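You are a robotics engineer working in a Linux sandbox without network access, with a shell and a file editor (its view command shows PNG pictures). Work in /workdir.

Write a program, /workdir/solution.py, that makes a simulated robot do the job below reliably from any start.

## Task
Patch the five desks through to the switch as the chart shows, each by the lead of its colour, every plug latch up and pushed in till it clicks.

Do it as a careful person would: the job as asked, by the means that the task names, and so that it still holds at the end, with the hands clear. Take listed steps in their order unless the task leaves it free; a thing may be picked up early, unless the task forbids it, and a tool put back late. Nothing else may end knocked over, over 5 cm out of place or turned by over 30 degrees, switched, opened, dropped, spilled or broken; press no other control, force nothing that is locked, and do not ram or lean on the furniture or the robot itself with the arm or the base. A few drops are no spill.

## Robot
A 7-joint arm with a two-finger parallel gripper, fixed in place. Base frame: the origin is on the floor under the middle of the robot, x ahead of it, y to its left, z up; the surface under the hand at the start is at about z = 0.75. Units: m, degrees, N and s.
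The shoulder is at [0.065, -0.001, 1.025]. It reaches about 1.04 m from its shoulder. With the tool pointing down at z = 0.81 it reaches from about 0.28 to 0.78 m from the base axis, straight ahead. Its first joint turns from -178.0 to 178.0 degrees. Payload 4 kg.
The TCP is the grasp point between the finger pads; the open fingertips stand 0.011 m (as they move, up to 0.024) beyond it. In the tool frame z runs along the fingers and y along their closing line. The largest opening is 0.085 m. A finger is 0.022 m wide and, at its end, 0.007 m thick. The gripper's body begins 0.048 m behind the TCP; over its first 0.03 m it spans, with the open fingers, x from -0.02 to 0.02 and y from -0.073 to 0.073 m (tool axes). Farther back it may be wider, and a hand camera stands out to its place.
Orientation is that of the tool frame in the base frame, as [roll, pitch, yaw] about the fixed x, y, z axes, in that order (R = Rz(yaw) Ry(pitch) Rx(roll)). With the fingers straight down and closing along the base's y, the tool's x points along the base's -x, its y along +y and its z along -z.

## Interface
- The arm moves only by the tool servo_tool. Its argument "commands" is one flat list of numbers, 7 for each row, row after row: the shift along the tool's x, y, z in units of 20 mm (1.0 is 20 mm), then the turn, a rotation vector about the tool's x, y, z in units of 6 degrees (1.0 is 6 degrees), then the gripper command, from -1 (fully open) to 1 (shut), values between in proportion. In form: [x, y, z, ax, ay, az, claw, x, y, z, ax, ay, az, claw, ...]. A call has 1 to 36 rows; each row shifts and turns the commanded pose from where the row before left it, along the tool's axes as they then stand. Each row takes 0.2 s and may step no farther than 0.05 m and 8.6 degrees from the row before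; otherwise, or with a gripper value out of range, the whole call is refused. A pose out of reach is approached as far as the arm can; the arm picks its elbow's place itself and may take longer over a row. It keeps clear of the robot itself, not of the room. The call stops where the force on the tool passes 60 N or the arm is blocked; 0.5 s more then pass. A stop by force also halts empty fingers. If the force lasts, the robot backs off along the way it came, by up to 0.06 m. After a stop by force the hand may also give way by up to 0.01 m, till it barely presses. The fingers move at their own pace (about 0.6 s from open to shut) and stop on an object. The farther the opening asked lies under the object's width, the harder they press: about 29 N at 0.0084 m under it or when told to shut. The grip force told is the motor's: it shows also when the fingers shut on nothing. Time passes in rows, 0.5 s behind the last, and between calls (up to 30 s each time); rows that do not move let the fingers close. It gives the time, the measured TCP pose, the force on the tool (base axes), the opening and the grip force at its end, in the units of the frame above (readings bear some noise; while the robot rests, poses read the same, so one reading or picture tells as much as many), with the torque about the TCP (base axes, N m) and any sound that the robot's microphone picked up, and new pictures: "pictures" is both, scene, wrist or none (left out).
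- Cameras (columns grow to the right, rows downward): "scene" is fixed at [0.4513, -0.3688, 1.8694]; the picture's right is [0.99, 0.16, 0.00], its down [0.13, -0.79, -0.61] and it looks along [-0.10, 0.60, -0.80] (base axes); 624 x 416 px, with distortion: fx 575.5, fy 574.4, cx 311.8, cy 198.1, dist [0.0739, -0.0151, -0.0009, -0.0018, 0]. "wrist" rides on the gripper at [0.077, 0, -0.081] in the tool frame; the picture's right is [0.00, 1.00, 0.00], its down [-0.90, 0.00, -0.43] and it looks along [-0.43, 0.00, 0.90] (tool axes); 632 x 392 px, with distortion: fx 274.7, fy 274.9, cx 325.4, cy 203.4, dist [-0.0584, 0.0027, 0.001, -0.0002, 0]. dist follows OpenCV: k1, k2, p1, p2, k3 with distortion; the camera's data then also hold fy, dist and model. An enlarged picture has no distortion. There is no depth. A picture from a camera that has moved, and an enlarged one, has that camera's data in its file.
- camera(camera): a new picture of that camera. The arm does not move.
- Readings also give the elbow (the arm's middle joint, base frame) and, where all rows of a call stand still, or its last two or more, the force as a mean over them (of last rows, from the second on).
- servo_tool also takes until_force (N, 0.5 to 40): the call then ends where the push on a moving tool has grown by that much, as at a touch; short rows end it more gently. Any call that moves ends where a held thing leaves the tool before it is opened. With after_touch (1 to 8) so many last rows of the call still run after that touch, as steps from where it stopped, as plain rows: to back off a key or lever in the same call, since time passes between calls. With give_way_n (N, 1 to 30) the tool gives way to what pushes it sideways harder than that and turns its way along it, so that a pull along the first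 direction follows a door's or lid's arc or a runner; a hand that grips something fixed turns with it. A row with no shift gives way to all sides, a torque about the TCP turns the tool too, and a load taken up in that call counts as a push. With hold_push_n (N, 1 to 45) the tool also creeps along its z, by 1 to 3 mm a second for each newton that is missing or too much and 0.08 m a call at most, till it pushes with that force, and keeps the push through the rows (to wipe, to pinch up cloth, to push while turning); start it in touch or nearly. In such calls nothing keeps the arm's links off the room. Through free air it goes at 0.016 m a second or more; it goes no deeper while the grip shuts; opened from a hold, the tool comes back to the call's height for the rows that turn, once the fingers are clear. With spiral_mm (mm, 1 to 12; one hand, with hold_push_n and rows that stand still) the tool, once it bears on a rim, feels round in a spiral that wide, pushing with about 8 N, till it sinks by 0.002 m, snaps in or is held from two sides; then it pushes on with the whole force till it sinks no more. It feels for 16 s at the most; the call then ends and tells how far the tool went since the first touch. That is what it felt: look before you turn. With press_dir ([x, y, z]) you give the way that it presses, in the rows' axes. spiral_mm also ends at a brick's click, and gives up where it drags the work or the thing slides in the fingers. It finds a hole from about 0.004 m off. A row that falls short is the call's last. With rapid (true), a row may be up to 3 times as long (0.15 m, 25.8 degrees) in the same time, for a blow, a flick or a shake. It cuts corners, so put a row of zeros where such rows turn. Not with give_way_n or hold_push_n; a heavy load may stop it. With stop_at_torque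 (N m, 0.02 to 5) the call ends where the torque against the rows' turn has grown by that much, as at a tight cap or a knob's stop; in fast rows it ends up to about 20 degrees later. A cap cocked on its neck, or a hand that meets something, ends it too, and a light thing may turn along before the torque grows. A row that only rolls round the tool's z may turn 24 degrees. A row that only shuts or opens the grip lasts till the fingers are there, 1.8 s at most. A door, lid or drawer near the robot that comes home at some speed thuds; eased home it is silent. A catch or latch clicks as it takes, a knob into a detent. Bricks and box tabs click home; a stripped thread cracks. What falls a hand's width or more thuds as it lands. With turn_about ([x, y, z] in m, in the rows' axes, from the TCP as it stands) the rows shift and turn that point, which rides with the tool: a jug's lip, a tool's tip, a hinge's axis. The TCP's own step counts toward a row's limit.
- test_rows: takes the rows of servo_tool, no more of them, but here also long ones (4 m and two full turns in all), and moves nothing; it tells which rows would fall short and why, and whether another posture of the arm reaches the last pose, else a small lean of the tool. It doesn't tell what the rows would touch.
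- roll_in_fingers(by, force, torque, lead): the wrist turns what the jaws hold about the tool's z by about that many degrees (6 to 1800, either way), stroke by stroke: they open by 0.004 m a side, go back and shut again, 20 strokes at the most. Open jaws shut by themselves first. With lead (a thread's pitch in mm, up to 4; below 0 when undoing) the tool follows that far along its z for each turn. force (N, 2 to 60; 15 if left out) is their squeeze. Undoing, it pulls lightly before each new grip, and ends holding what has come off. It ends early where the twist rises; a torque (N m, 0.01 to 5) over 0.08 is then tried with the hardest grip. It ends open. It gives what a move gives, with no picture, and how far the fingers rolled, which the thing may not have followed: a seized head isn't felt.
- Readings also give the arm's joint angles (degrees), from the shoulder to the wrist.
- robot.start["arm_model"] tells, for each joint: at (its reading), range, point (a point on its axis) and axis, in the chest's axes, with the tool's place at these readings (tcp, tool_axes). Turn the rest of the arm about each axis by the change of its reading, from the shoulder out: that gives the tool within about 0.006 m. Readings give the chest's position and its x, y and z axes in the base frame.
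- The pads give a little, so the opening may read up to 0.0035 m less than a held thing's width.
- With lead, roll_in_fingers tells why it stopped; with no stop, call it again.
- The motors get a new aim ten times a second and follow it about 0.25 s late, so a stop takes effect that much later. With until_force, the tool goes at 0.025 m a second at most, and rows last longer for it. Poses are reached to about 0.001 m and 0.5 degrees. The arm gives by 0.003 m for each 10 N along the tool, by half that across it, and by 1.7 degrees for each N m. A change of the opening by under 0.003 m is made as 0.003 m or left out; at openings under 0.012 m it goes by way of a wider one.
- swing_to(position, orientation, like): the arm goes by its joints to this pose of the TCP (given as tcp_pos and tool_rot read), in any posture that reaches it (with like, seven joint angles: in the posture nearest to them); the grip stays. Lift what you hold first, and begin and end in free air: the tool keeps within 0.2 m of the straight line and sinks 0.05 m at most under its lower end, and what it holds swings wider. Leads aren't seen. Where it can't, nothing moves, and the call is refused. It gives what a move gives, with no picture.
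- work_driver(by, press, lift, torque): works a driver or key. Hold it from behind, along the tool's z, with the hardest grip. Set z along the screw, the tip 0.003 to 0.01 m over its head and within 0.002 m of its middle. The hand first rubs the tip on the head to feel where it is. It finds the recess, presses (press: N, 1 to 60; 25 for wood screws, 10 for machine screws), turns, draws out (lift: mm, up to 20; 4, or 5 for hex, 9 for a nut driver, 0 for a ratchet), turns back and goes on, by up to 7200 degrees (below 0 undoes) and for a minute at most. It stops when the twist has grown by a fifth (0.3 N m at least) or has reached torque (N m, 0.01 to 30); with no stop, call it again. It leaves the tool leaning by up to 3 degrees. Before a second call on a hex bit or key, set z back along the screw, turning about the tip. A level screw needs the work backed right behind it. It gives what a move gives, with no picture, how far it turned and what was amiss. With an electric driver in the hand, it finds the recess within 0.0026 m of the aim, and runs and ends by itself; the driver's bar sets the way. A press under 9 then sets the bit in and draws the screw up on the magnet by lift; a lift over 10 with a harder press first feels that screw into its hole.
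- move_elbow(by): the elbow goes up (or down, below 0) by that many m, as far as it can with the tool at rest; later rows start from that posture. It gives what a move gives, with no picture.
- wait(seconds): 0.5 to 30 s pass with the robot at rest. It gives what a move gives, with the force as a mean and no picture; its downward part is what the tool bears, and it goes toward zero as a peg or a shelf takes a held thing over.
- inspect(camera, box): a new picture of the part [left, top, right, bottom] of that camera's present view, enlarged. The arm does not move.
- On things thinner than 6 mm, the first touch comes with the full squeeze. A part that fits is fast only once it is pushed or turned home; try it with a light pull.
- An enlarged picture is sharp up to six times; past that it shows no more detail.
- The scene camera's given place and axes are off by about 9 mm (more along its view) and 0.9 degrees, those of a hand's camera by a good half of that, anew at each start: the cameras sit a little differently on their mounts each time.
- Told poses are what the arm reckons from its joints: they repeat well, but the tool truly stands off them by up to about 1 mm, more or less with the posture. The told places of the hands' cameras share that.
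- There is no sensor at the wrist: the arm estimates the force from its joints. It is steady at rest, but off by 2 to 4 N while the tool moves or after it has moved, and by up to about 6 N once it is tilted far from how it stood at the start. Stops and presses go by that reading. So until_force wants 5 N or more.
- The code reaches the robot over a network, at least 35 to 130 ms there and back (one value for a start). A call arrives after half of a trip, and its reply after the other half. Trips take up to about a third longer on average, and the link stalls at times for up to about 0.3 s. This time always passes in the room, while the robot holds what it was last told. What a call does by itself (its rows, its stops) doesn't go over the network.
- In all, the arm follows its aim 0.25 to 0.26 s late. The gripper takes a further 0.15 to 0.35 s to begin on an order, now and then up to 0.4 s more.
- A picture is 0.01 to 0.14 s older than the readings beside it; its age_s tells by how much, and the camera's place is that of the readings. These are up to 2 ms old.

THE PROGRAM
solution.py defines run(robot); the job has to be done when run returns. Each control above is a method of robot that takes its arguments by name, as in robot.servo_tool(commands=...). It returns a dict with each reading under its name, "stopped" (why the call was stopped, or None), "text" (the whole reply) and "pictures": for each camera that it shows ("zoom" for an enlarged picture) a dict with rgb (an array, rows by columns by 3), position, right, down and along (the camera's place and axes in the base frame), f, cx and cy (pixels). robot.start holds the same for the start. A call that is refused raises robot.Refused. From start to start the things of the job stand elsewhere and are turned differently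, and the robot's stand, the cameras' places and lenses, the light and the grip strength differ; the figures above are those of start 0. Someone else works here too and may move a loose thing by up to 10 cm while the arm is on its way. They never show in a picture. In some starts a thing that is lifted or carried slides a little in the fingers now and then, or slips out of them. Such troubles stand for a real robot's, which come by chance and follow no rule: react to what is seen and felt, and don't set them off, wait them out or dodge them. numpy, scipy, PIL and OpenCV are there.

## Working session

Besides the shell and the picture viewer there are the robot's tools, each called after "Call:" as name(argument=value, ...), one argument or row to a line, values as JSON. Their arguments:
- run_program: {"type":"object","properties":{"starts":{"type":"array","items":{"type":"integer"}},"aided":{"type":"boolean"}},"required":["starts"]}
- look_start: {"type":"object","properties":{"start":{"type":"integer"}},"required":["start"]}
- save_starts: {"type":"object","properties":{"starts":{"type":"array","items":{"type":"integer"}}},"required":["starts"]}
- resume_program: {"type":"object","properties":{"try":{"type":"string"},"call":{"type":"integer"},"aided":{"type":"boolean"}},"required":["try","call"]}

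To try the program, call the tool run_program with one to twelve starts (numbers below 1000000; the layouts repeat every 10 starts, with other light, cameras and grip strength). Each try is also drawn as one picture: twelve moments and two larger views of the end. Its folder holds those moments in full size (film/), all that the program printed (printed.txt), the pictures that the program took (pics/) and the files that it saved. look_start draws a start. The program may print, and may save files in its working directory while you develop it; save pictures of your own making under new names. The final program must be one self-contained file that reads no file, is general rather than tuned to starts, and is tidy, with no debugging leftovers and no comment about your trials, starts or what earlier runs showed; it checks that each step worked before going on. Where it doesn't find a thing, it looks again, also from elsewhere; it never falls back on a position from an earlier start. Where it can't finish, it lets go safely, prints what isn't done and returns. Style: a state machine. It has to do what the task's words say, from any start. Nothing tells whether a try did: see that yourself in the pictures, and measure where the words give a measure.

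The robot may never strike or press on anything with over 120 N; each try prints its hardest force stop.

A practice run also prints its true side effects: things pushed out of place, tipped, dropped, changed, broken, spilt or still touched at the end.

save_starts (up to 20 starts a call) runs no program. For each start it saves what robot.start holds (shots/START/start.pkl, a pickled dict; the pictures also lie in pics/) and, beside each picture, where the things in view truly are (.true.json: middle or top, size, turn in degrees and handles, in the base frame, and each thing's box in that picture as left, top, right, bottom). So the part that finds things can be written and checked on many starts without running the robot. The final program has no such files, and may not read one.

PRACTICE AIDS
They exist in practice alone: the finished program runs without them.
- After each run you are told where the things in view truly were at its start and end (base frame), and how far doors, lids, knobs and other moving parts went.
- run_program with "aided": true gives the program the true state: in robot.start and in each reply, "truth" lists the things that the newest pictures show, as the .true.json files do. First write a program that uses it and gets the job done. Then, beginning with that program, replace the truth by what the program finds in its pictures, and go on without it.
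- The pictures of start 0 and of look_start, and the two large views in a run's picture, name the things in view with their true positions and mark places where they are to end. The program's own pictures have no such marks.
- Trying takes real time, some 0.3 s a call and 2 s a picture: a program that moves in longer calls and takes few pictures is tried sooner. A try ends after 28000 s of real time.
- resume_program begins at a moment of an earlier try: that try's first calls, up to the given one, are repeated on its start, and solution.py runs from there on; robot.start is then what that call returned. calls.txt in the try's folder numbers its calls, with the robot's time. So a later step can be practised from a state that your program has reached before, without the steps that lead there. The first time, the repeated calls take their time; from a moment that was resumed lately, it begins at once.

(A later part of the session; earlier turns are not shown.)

View /workdir/tmp/a.png

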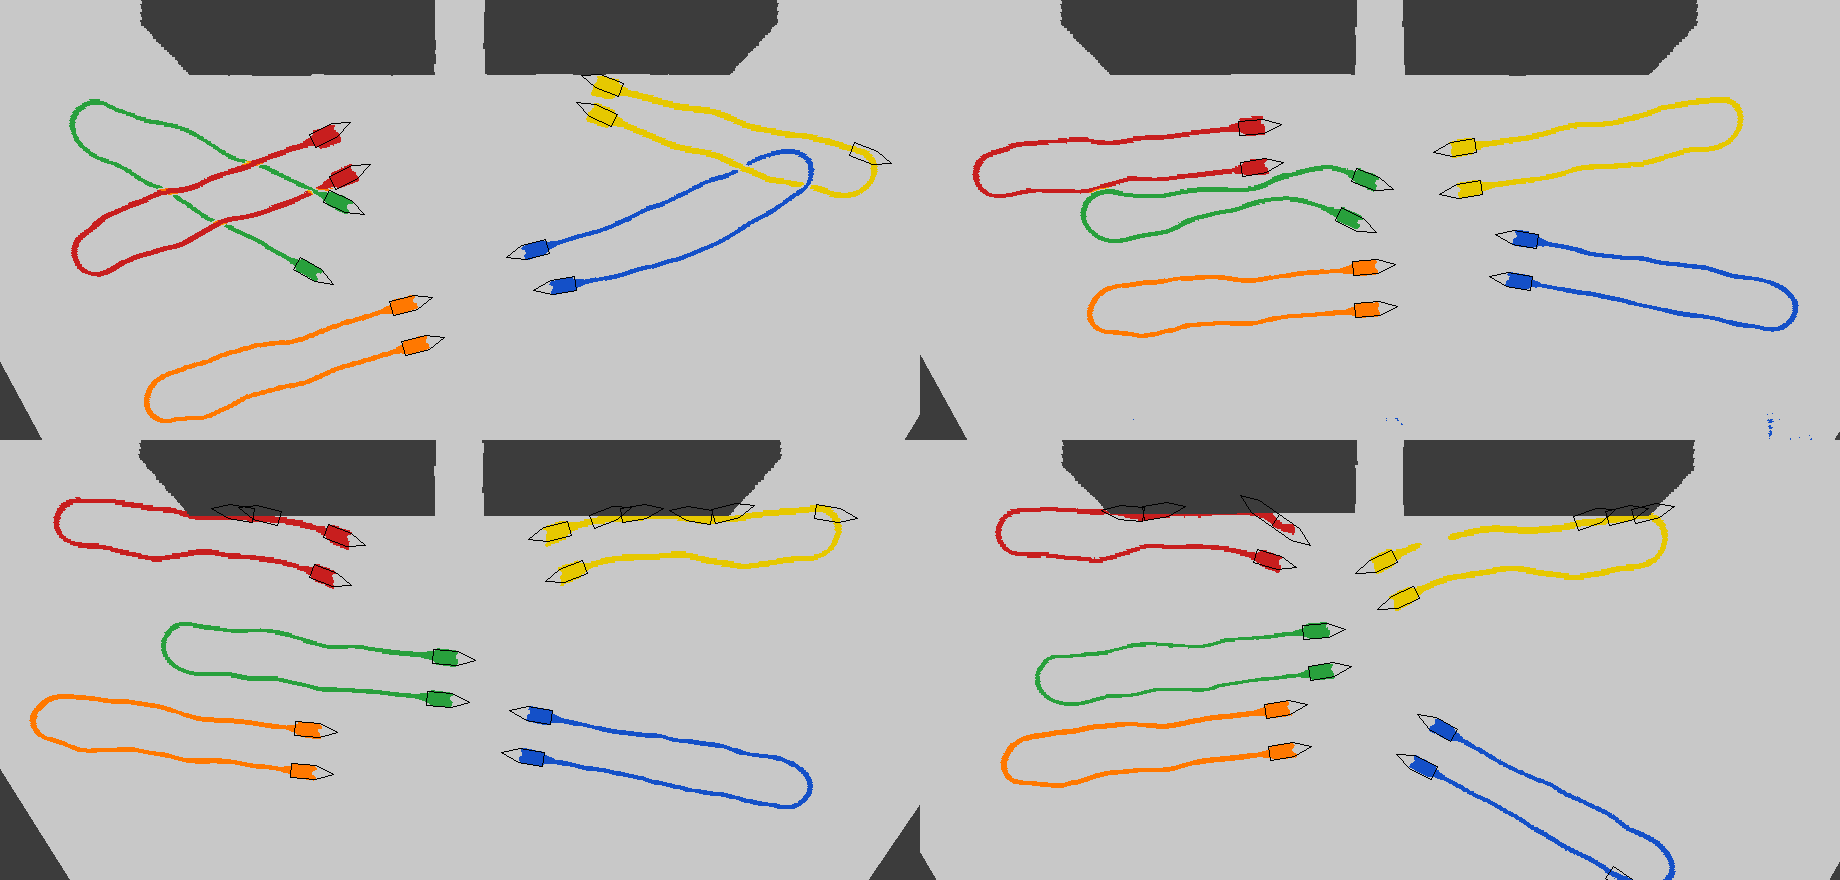

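```bash
cd /workdir && ls -la . src dev runs && cat src/a_head.py src/b_arm.py src/c_cam.py
```

```text
.:
total 56
drwxr-xr-x  9 agent agent  4096 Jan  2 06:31 .
drwxr-xr-x 22 root  root   4096 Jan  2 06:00 ..
drwxr-xr-x  2 agent agent  4096 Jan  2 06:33 dev
drwxr-xr-x  2 agent agent  4096 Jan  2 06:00 pics
drwxr-xr-x 11 agent agent  4096 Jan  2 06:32 runs
drwxr-xr-x 22 agent agent  4096 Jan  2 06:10 shots
-rw-r--r--  1 agent agent 20341 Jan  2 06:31 solution.py
drwxr-xr-x  2 agent agent  4096 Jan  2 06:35 src
drwxr-xr-x  3 agent agent  4096 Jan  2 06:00 start0
drwxr-xr-x  2 agent agent  4096 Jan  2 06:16 tmp

dev:
total 72
drwxr-xr-x 2 agent agent 4096 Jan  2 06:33 .
drwxr-xr-x 9 agent agent 4096 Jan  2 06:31 ..
-rw-r--r-- 1 agent agent  867 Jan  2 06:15 ba0.py
-rw-r--r-- 1 agent agent 1999 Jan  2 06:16 ba1.py
-rw-r--r-- 1 agent agent 4123 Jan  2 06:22 base.py
-rw-r--r-- 1 agent agent  906 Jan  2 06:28 col.py
-rw-r--r-- 1 agent agent  813 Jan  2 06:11 e1.py
-rw-r--r-- 1 agent agent  735 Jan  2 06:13 e2.py
-rw-r--r-- 1 agent agent 1665 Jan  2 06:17 e3.py
-rw-r--r-- 1 agent agent  981 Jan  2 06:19 e4.py
-rw-r--r-- 1 agent agent 1909 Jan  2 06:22 e5.py
-rw-r--r-- 1 agent agent 1891 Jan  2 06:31 e6.py
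-rw-r--r-- 1 agent agent  940 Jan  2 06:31 hook.py
-rw-r--r-- 1 agent agent 1566 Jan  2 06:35 lib.py
-rw-r--r-- 1 agent agent 1499 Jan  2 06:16 m1.py
-rw-r--r-- 1 agent agent  832 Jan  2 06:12 mont.py
-rw-r--r-- 1 agent agent 2727 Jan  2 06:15 q.py

runs:
total 44
drwxr-xr-x 11 agent agent 4096 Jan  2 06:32 .
drwxr-xr-x  9 agent agent 4096 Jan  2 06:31 ..
drwxr-xr-x  4 agent agent 4096 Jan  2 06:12 002_start0
drwxr-xr-x  4 agent agent 4096 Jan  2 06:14 003_start0
drwxr-xr-x  4 agent agent 4096 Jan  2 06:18 004_start0
drwxr-xr-x  4 agent agent 4096 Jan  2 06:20 005_start0
drwxr-xr-x  4 agent agent 4096 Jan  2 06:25 006_start0
drwxr-xr-x  4 agent agent 4096 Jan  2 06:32 007_start2
drwxr-xr-x  4 agent agent 4096 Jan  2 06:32 007_start4
drwxr-xr-x  4 agent agent 4096 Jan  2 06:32 007_start7
drwxr-xr-x  4 agent agent 4096 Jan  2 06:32 007_start9

src:
total 52
drwxr-xr-x 2 agent agent  4096 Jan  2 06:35 .
drwxr-xr-x 9 agent agent  4096 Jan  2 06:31 ..
-rw-r--r-- 1 agent agent  1886 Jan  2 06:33 a_head.py
-rw-r--r-- 1 agent agent  5176 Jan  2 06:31 b_arm.py
-rw-r--r-- 1 agent agent  3625 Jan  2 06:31 c_cam.py
-rw-r--r-- 1 agent agent  6824 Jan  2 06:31 d_box.py
-rw-r--r-- 1 agent agent  6413 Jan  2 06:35 e_read.py
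-rw-r--r-- 1 agent agent 10989 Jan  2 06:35 f_plug.py
"""Patch five desks through to a switch as the patch chart shows.

The wrist camera finds the two boxes, calibrates its own mount on their jacks and labels, and
reads the chart.  Then, plug by plug: look, grip from above, carry, measure plug and jack in one
picture, push till the latch clicks, let go.  `Job` is the state machine.
"""
import math
from collections import Counter
from dataclasses import dataclass, field

import cv2
import numpy as np
from scipy import ndimage
from scipy.optimize import least_squares
from scipy.spatial.transform import Rotation

MM = 0.001
UP = np.array([0.0, 0.0, 1.0])
TABLE_Z = 0.75

# The boxes.  Heights are above the table.
PORTS, PITCH = 6, 38 * MM
BOX_WIDTH, BOX_DEPTH, BOX_HEIGHT = 249 * MM, 105 * MM, 60 * MM
JACK_HEIGHT, FRAME_HEIGHT = 30 * MM, 30.9 * MM
FRAME_SIZE, LABEL_SIZE, LABEL_BACK = (19.2 * MM, 18.9 * MM), (33.4 * MM, 22.5 * MM), 15.1 * MM

# A plug, from the middle of its coloured boot: x toward the nose, z toward the latch.
BOOT = np.array([12.2, 7.0, 6.0]) * MM
NOSE = np.array([30.2, 5.85, 4.05]) * MM
TAIL = -22.4 * MM
SEATED = 15.3 * MM

# The hand.
FULL_GAP = 85 * MM
TIP = 24.5 * MM
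SHOULDER = np.array([0.065, 0.0, 1.025])


def unit(v):
    return np.asarray(v, float) / np.linalg.norm(v)


def wrap(degrees):
    return (degrees + 180) % 360 - 180


def bearing(v):
    return math.degrees(math.atan2(v[1], v[0]))


def level_axes(heading):
    """Columns: ahead, left and up, for a heading in degrees."""
    return Rotation.from_euler("z", heading, degrees=True).as_matrix()


def tool_axes(heading, lean=0.0):
    """Fingers down, or leaning ahead; they close across the heading and the camera is behind."""
    return Rotation.from_euler("yz", [180 - lean, heading], degrees=True).as_matrix()


def rectangle(middle, a, b):
    return np.array([middle - a - b, middle + a - b, middle + a + b, middle - a + b])


class Arm:
    """Absolute moves on top of the robot's relative rows."""

    def __init__(self, robot):
        self.robot = robot
        self.claw = -1.0
        self.heard = ""
        self.note(robot.start)
        self.aim_here()

    def note(self, reply):
        self.pos = np.array(reply["tcp_pos"], float)
        self.axes = Rotation.from_euler("xyz", reply["tool_rot"], degrees=True).as_matrix()
        self.force = np.array(reply["contact_force"], float)
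        self.gap = reply["finger_gap"]
        self.joints = reply["joint angles"]
        self.stopped = reply["stopped"]
        self.heard += str(reply.get("heard") or "")

    def aim_here(self):
        self.aim, self.aim_axes = self.pos.copy(), self.axes.copy()

    @property
    def heading(self):
        return bearing(self.aim_axes[:, 1]) - 90

    @property
    def lean(self):
        z = self.aim_axes[:, 2]
        return math.degrees(math.atan2(z @ level_axes(self.heading)[:, 0], -z[2]))

    @property
    def winding(self):
        """The last joint's angle, as it would be with the elbow straight up."""
        nominal = self.heading - bearing(self.aim - SHOULDER) + 180
        return self.joints[6] + wrap(nominal - self.joints[6])

    def follow(self, poses, rest=1, **options):
        """Runs through the poses, one row each.  True if nothing stopped the move."""
        while poses:
            batch, poses = poses[:34], poses[34:]
            rows, pos, axes = [], self.aim, self.aim_axes
            for to, to_axes in batch:
                turn = Rotation.from_matrix(axes.T @ to_axes).as_rotvec(degrees=True)
                rows += [*(axes.T @ (to - pos) / 0.02), *(turn / 6), self.claw]
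                pos, axes = to, to_axes
            if not poses:
                rows += [0, 0, 0, 0, 0, 0, self.claw] * rest
            self.note(self.robot.servo_tool(commands=[float(r) for r in rows], **options))
            if self.stopped and "row's line" in self.stopped:
                way = unit(pos - self.aim)
                self.aim = self.aim + way * ((self.pos - self.aim) @ way)
                return False
            if self.stopped:
                self.aim_here()
                return False
            self.aim, self.aim_axes = pos.copy(), axes.copy()
        if np.linalg.norm(self.force) < 6:
            # The commanded pose isn't reported; unloaded readings scatter round it.
            slip = Rotation.from_matrix(self.aim_axes.T @ self.axes).as_rotvec()
            self.aim = self.aim + 0.3 * (self.pos - self.aim)
            self.aim_axes = self.aim_axes @ Rotation.from_rotvec(0.3 * slip).as_matrix()
        return True

    def line(self, to, axes=None, step=0.03, **options):
        """A straight move, with at most a small turn."""
        axes = self.aim_axes if axes is None else axes
        turn = Rotation.from_matrix(self.aim_axes.T @ axes).as_rotvec()
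        n = max(1, math.ceil(np.linalg.norm(to - self.aim) / step),
                math.ceil(math.degrees(np.linalg.norm(turn)) / 5))
        return self.follow([(self.aim + (to - self.aim) * s,
                             self.aim_axes @ Rotation.from_rotvec(turn * s).as_matrix())
                            for s in np.arange(1, n + 1) / n], **options)

    def travel(self, to, heading, lean=0.0, winding=None, step=0.04, spin=7.5):
        """A move with any turn.  Of the ways round, it takes the one that ends nearest to
        `winding`; left out, the shortest that the last joint allows."""
        swing = wrap(bearing(to - SHOULDER) - bearing(self.aim - SHOULDER))
        turns = wrap(heading - self.heading) + np.array([-360, 0, 360])
        ends = self.winding + turns - swing
        if winding is None:
            turn = turns[np.argmin(np.abs(turns) + 1000 * (np.abs(ends) > 205))]
        else:
            turn = turns[np.argmin(np.abs(ends - winding))]
        tilt = lean - self.lean
        n = max(1, math.ceil(np.linalg.norm(to - self.aim) / step), math.ceil(math.hypot(turn, tilt) / spin))
        return self.follow([(self.aim + (to - self.aim) * s, tool_axes(self.heading + turn * s, self.lean + tilt * s))
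                            for s in np.arange(1, n + 1) / n], rest=2)

    def rise_to(self, z, step=0.03):
        return self.aim[2] >= z or self.line(np.append(self.aim[:2], z), step=step, rest=0)

    def touch(self, way, force=6.0):
        """Moves along `way` till it meets something.  True if it did."""
        return not self.line(self.aim + way, step=4 * MM, rest=0, until_force=force)

    def open_to(self, gap):
        claw = 1 - 2 * gap / FULL_GAP
        if claw != self.claw:
            self.claw = claw
            self.follow([(self.aim, self.aim_axes)], rest=0)

    def press(self, way, force, rows, **options):
        """Pushes along `way` (base axes) with a steady force."""
        self.follow([(self.aim, self.aim_axes)] * rows, rest=0, hold_push_n=force,
                    press_dir=[float(v) for v in self.aim_axes.T @ way], **options)
        self.aim_here()

    def raise_elbow(self):
        try:
            self.note(self.robot.move_elbow(by=0.3))
        except self.robot.Refused:
            pass


class View:
    """An undistorted picture with its camera; `mount` corrects the camera's told place."""

    def __init__(self, picture, mount):
        self.picture = picture
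        self.rgb = np.asarray(picture["rgb"], np.float32)
        told = np.column_stack([picture["right"], picture["down"], picture["along"]])
        self.told = np.array(picture["position"], float), told
        self.f, self.centre = picture["f"], np.array([picture["cx"], picture["cy"]])
        self.remount(mount)

    def remount(self, mount):
        pos, axes = self.told
        self.pos, self.axes = pos + axes @ mount[:3], axes @ Rotation.from_rotvec(mount[3:]).as_matrix()

    def project(self, points):
        local = (np.asarray(points) - self.pos) @ self.axes
        return self.centre + self.f * local[..., :2] / np.maximum(local[..., 2:], 1e-3)

    def shows(self, points, margin=0):
        pixels = self.project(points)
        return ((pixels >= margin) & (pixels <= np.array(self.rgb.shape[1::-1]) - 1 - margin)).all(-1)

    def rays(self, pixels):
        flat = (np.asarray(pixels, float) - self.centre) / self.f
        return np.concatenate([flat, np.ones_like(flat[..., :1])], -1) @ self.axes.T

    def on_level(self, pixels, z):
        rays = self.rays(pixels)
        return self.pos + rays * (z - self.pos[2]) / np.minimum(rays[..., 2:], -1e-3)

    def sample(self, points, image=None):
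        """The picture's values at a grid of points; zero where they lie outside it."""
        pixels = self.project(points).astype(np.float32)
        return cv2.remap(self.rgb if image is None else image, pixels[..., 0], pixels[..., 1], cv2.INTER_LINEAR)


def grid(origin, across, xs, down, ys):
    return origin + np.asarray(xs)[None, :, None] * across + np.asarray(ys)[:, None, None] * down


class Eye:
    """The wrist camera."""

    def __init__(self, robot, arm):
        self.robot, self.arm = robot, arm
        self.mount = np.zeros(6)
        first = robot.start["pictures"]["wrist"]
        told = View(first, self.mount)
        self.offset, self.turn = arm.axes.T @ (told.pos - arm.pos), arm.axes.T @ told.axes
        self.f, self.centre, self.k1 = told.f, told.centre, first.get("dist", [0])[0]
        self.size = np.array(told.rgb.shape[1::-1])

    def shoot(self, points=None, margin=6):
        """A picture, enlarged to just hold the points."""
        corner, span = np.zeros(2), self.size
        if points is not None:
            pos, axes = self.arm.pos + self.arm.axes @ self.offset, self.arm.axes @ self.turn
            local = (np.reshape(points, (-1, 3)) - pos) @ axes - self.mount[:3]
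            local = local @ Rotation.from_rotvec(self.mount[3:]).as_matrix()
            flat = np.clip(local[:, :2] / np.maximum(local[:, 2:], 1e-3), -1.4, 1.4)
            pixels = self.centre + self.f * flat * (1 + self.k1 * (flat ** 2).sum(1, keepdims=True))
            low, high = pixels.min(0) - margin, pixels.max(0) + margin
            span = self.size * np.clip(((high - low) / self.size).max(), 1 / 6, 1)
            corner = np.clip((low + high - span) / 2, 0, self.size - span)
        reply = self.robot.inspect(camera="wrist", box=[int(v) for v in (*corner, *(corner + span))])
        return View(reply["pictures"]["zoom"], self.mount)

    def face(self, point, heading, lean, distance, slant=15.0):
        """Stands the camera `distance` from the point, seeing it `slant` degrees ahead of the fingers' line."""
        sight = tool_axes(heading, lean + slant)[:, 2]
        return self.arm.travel(point - sight * distance - tool_axes(heading, lean) @ self.offset, heading, lean)
```

```bash
cd /workdir && cat src/d_box.py src/e_read.py | cut -c1-200
```

```text
def edge_between(profiles, steps):
    """Where each profile falls most steeply."""
    fall = -np.diff(profiles, axis=-1)
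    weight = np.clip(fall - 0.4 * fall.max(-1, keepdims=True), 0, None) ** 2 + 1e-12
    return (weight * (steps[1:] + steps[:-1]) / 2).sum(-1) / weight.sum(-1)


def sharpen_quad(grey, quad):
    """Moves the sides of a bright quadrilateral onto its edges, finer than a pixel."""
    along, steps, sides = np.linspace(0.18, 0.82, 15), np.linspace(-2.5, 2.5, 21), []
    for a, b in zip(quad, np.roll(quad, -1, 0)):
        out = unit([b[1] - a[1], a[0] - b[0]])
        out *= np.sign(out @ (a - quad.mean(0)))
        at = grid(a, out, steps, b - a, along)
        shift = edge_between(ndimage.map_coordinates(grey, [at[..., 1], at[..., 0]], order=1, mode="nearest"), steps)
        slope, first = np.polyfit(along, shift, 1)
        sides.append(np.cross([*(a + first * out), 1], [*(b + (first + slope) * out), 1]))
    corners = np.cross(np.roll(sides, 1, 0), sides)
    return corners[:, :2] / corners[:, 2:]


def bright_quads(view):
    """Bright four-sided patches on a darker ground, such as labels and jack frames."""
    grey = cv2.GaussianBlur(view.rgb.mean(2), (0, 0), 0.7)
    found = []
    for level in np.geomspace(16, 220, 20):
        outlines, tree = cv2.findContours((grey > level).astype(np.uint8), cv2.RETR_CCOMP, cv2.CHAIN_APPROX_SIMPLE)
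        for k, outline in enumerate(outlines):
            area = cv2.contourArea(outline)
            if tree[0][k][3] >= 0 or not 80 < area < 30000:
                continue
            hull = cv2.convexHull(outline)
            if len(hull) < 4 or area < 0.8 * cv2.contourArea(hull):
                continue
            quad = cv2.approxPolyN(hull, 4).reshape(-1, 2).astype(np.float32)
            if len(quad) != 4 or cv2.contourArea(hull) < 0.88 * cv2.contourArea(quad):
                continue
            if quad.min() < 3 or (quad.max(0) > np.array(grey.shape[::-1]) - 4).any():
                continue
            if np.linalg.norm(quad - np.roll(quad, 1, 0), axis=1).min() < 5:
                continue
            if not any(np.abs(quad[:, None] - old).max(2).min(1).max() < 3 for old in found):
                found.append(sharpen_quad(grey, sharpen_quad(grey, quad.astype(float))))
    return found


@dataclass(eq=False)
class Box:
    """A row of jacks.  `foot` is the middle of its front's lower edge; plugs go in along `heading`."""
    foot: np.ndarray
    heading: float
    names: list = field(default_factory=list)

    @property
    def axes(self):
        return level_axes(self.heading)

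    def port(self, index, height=JACK_HEIGHT, back=0.0):
        return self.foot + self.axes @ [back, ((PORTS - 1) / 2 - index) * PITCH, height]

    def marks(self):
        """The corners of its jack frames and labels."""
        ahead, left, _ = self.axes.T
        frames = [rectangle(self.port(i, FRAME_HEIGHT), left * FRAME_SIZE[0] / 2, UP * FRAME_SIZE[1] / 2)
                  for i in range(PORTS)]
        labels = [rectangle(self.port(i, BOX_HEIGHT, LABEL_BACK), left * LABEL_SIZE[0] / 2, ahead * LABEL_SIZE[1] / 2)
                  for i in range(PORTS)]
        return np.array(frames + labels)

    def corners(self):
        ahead, left, _ = self.axes.T
        base = rectangle(self.foot + ahead * BOX_DEPTH / 2, ahead * BOX_DEPTH / 2, left * BOX_WIDTH / 2)
        return np.vstack([base, base + UP * BOX_HEIGHT])

    def distance(self, points):
        """From its outline, seen from above; below zero inside."""
        local = (np.asarray(points) - self.foot) @ self.axes
        return np.maximum(np.abs(local[..., 0] - BOX_DEPTH / 2) - BOX_DEPTH / 2, np.abs(local[..., 1]) - BOX_WIDTH / 2)


def find_boxes(view):
    """Rows of six labels at the height of a box's lid."""
    spots = []
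    for quad in bright_quads(view):
        corners = view.on_level(quad, TABLE_Z + BOX_HEIGHT)
        sides = np.sort(np.linalg.norm(corners - np.roll(corners, 1, 0), axis=1))
        fits = np.abs(sides / np.repeat(LABEL_SIZE[::-1], 2) - 1).max() < 0.25
        if fits and all(np.linalg.norm(corners.mean(0) - s) > 10 * MM for s in spots):
            spots.append(corners.mean(0))
    boxes = []
    for a in spots:
        for b in spots:
            if abs(np.linalg.norm(b - a) / (PITCH * (PORTS - 1)) - 1) > 0.08 or np.cross(b - a, a)[2] < 0:
                continue
            gaps = np.linalg.norm(np.linspace(a, b, PORTS)[:, None] - np.array(spots), axis=2).min(1)
            if (gaps < 5 * MM).sum() >= PORTS - 1:
                heading = bearing(b - a) + 90
                boxes.append(Box((a + b) / 2 - level_axes(heading) @ [LABEL_BACK, 0, BOX_HEIGHT], heading))
    return boxes


def calibrate(views, boxes, mount):
    """Fits the camera's mount and the boxes' places to the frames and labels in the views.
    Returns the mount, the boxes, the marks seen on each box and the typical miss in pixels."""
    def unpack(x):
        return [Box(np.array([*x[7 + 3 * k:9 + 3 * k], x[6]]), math.degrees(x[9 + 3 * k])) for k in range(len(boxes))]

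    def predict(x):
        marks = np.concatenate([box.marks() for box in unpack(x)])
        for view, _ in views:
            view.remount(x[:6])
        return [view.project(marks) for view, _ in views]

    def match(x, tolerance):
        pairs = []
        for k, ((view, quads), marks) in enumerate(zip(views, predict(x))):
            if not quads:
                continue
            seen = np.array([np.roll(q, r, 0) for quad in quads for q in (quad, quad[::-1]) for r in range(4)])
            for j, mark in enumerate(marks):
                size = np.linalg.norm(mark[0] - mark[2])
                shift = (seen - mark).mean(1, keepdims=True)
                shape = np.abs(seen - mark - shift).max((1, 2)) / size
                miss = np.linalg.norm(shift[:, 0], axis=1) / size + shape + 10 * (shape > 0.07)
                if miss.min() < tolerance:
                    pairs.append((k, j, seen[miss.argmin()]))
        return pairs

    def misses(x, pairs):
        marks = predict(x)
        return np.concatenate([(marks[k][j] - quad).ravel() for k, j, quad in pairs] + [np.zeros(0)])

    def residuals(x, pairs):
        return np.concatenate([misses(x, pairs) / 3, x[:3] / (8 * MM), x[3:6] / 0.015, [(x[6] - TABLE_Z) / MM]])

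    x = np.array([*mount, boxes[0].foot[2]] + [v for b in boxes for v in (*b.foot[:2], math.radians(b.heading))])
    for tolerance in (0.5, 0.3, 0.15):
        pairs = match(x, tolerance)
        x = least_squares(residuals, x, args=(pairs,), loss="soft_l1", x_scale=MM, max_nfev=25).x
    counts = Counter(j // (2 * PORTS) for _, j, _ in pairs)
    miss = np.median(np.abs(misses(x, pairs))) if pairs else math.inf
    return x[:6], unpack(x), [counts[k] for k in range(len(boxes))], miss


# The digits 0 to 9 in bold sans-serif type: 8 by 12 cells each, row by row, ink from 0 to 9.
DIGITS = [
    "036776303787787259611695794004967830038788300388883003887830038769400496596116942787787203677630",
    "026773004789830066489300312893000028830000288300002883000028830000289300112893115569975567777776",
    "146776414897788468511696231004970000179600015972001687300269720016962000598211117987776567777776",
    "047887414987788468511696221005960001278300278840002678620001159634100298785105985987799514788741",
    "000178500005996000287960006839600284296016712960383029607722496288888997444459740000296000002850",
    "477777735975555269400000694011006966764179877884454116960000039822100398674116975986798315787630",
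    "026877411797778349711453694000007834553079887873797226967940038769400288586115972787798403578741",
    "677777766777779711111595000027720001684000038710001694000038720000696000017940000288300003772000",
    "136776413885588469500596695005963873378304887850377447736940049789300288794004974885578514777641",
    "147776304886687279511695883004978830049769623798378777980245338711100496464127943886797114777620",
]
DIGIT_SHAPES = np.array([[float(c) for c in digit] for digit in DIGITS])


def glyphs(patch):
    """The dark signs in a strip of light paper, left to right, as 8 by 12 cells of ink."""
    grey = cv2.GaussianBlur(patch.mean(2), (0, 0), 0.8)
    dark, light = np.percentile(grey, [2, 85])
    if dark > 0.65 * light:
        return []
    ink = np.clip((light - grey) / (light - dark), 0, 1)
    parts, _ = ndimage.label(ink > 0.55)
    signs = []
    for rows, columns in ndimage.find_objects(parts):
        height, width = rows.stop - rows.start, columns.stop - columns.start
        if height > 0.35 * len(grey) and columns.start > 0 and columns.stop < grey.shape[1]:
            cuts = np.linspace(columns.start, columns.stop, max(1, round(width / height / 0.76)) + 1).round().astype(int)
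            signs += [(a, ink[rows, a:b]) for a, b in zip(cuts, cuts[1:])]
    return [cv2.resize(sign, (8, 12), interpolation=cv2.INTER_AREA).ravel() for _, sign in sorted(signs, key=lambda s: s[0])]


def read_number(patch):
    """The number in the patch, or None if a sign is unclear."""
    text = ""
    for glyph in glyphs(patch):
        likeness = np.corrcoef(glyph, DIGIT_SHAPES)[0, 1:]
        second, best = np.sort(likeness)[-2:]
        if not (best > 0.8 and best > second + 0.03):
            return None
        text += str(likeness.argmax())
    return text or None


def label_patch(view, box, index):
    ahead, left, _ = box.axes.T
    points = grid(box.port(index, BOX_HEIGHT, LABEL_BACK), -left, np.arange(-16, 16, 0.2) * MM,
                  -ahead, np.arange(-10, 10, 0.2) * MM)
    return view.sample(points) if view.shows(points).all() else None


def read_labels(views, box):
    """The number on each port's label, by the vote of the views; None where it can't be read."""
    names = []
    for index in range(PORTS):
        patches = [label_patch(view, box, index) for view in views]
        votes = Counter(filter(None, (read_number(p) for p in patches if p is not None)))
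        names.append(votes.most_common(1)[0][0] if votes else None)
    return names


def colour_of(rgb, white):
    """Hue in degrees, saturation and chroma, with `white` as the neutral."""
    hsv = cv2.cvtColor(np.float32(rgb / white), cv2.COLOR_RGB2HSV)
    return hsv[..., 0], hsv[..., 1], hsv[..., 1] * hsv[..., 2]


def colour_name(hue):
    names = {0: "red", 24: "orange", 50: "yellow", 135: "green", 220: "blue", 285: "purple"}
    return names[min(names, key=lambda h: abs(wrap(h - hue)))]


def chart_bars(view, white, boxes):
    """The leads drawn on the chart, top row first: the two ends in the picture, and the hue."""
    rgb = cv2.GaussianBlur(view.rgb, (0, 0), 1.0)
    hue, saturation, chroma = colour_of(rgb, white)
    parts, _ = ndimage.label((saturation > 0.35) & (chroma > 0.1))
    bars = []
    for k, window in enumerate(ndimage.find_objects(parts), 1):
        pixels = np.argwhere(parts[window] == k)[:, ::-1] + [window[1].start, window[0].start]
        if len(pixels) < 250:
            continue
        middle = pixels.mean(0)
        way = np.linalg.eigh(np.cov(pixels.T))[1][:, 1]
        way *= np.sign(view.axes[:, :2] @ way @ -boxes[0].axes[:, 1])
        along, across = (pixels - middle) @ way, (pixels - middle) @ [-way[1], way[0]]
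        behind = (view.on_level(middle, TABLE_Z + BOX_HEIGHT) - boxes[0].foot) @ boxes[0].axes[:, 0] > BOX_DEPTH
        ends = middle + np.outer([along.min(), along.max()], way)
        whole = (ends > 4).all() and (ends < np.array(parts.shape[::-1]) - 5).all()
        if behind and whole and np.ptp(along) > 5 * np.ptp(across):
            turns = np.exp(1j * np.radians(hue[pixels[:, 1], pixels[:, 0]]))
            bars.append((ends, math.degrees(np.angle(turns.mean())) % 360))
    if not bars:
        return []
    lengths = np.array([np.linalg.norm(ends[1] - ends[0]) for ends, _ in bars])
    bars = [bar for bar, length in zip(bars, lengths) if abs(length / np.median(lengths) - 1) < 0.2]
    return sorted(bars, key=lambda bar: -unit(view.rays(bar[0].mean(0)))[2])


def chart_patches(view, bars):
    """For each bar, the strips of the chart to its left and right."""
    flat = np.array([[x, 50 * row + 27] for row in range(len(bars)) for x in (160, 440)], np.float32)
    warp, _ = cv2.findHomography(np.concatenate([ends for ends, _ in bars]).astype(np.float32), flat)
    sheet = cv2.warpPerspective(view.rgb, warp, (600, 50 * len(bars)), borderMode=cv2.BORDER_REPLICATE)
    return [(sheet[50 * row + 2:50 * row + 48, 25:152], sheet[50 * row + 2:50 * row + 48, 448:555])
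            for row in range(len(bars))]


def read_chart(view, white, boxes):
    """The chart's rows: the desk, the lead's hue, the switch port."""
    bars = chart_bars(view, white, boxes)
    if len(bars) < 3:
        return []
    return [(read_number(left), hue, read_number(right)) for (_, hue), (left, right) in zip(bars, chart_patches(view, bars))]


def table_colour(view, boxes):
    """The bare table in front of the boxes serves as the neutral colour."""
    ahead, left, _ = boxes[0].axes.T
    points = grid((boxes[0].foot + boxes[1].foot) / 2, left, np.arange(-0.3, 0.3, 0.005), ahead, np.arange(-0.25, -0.05, 0.005))
    return np.median(view.sample(points)[view.shows(points)], 0)
```

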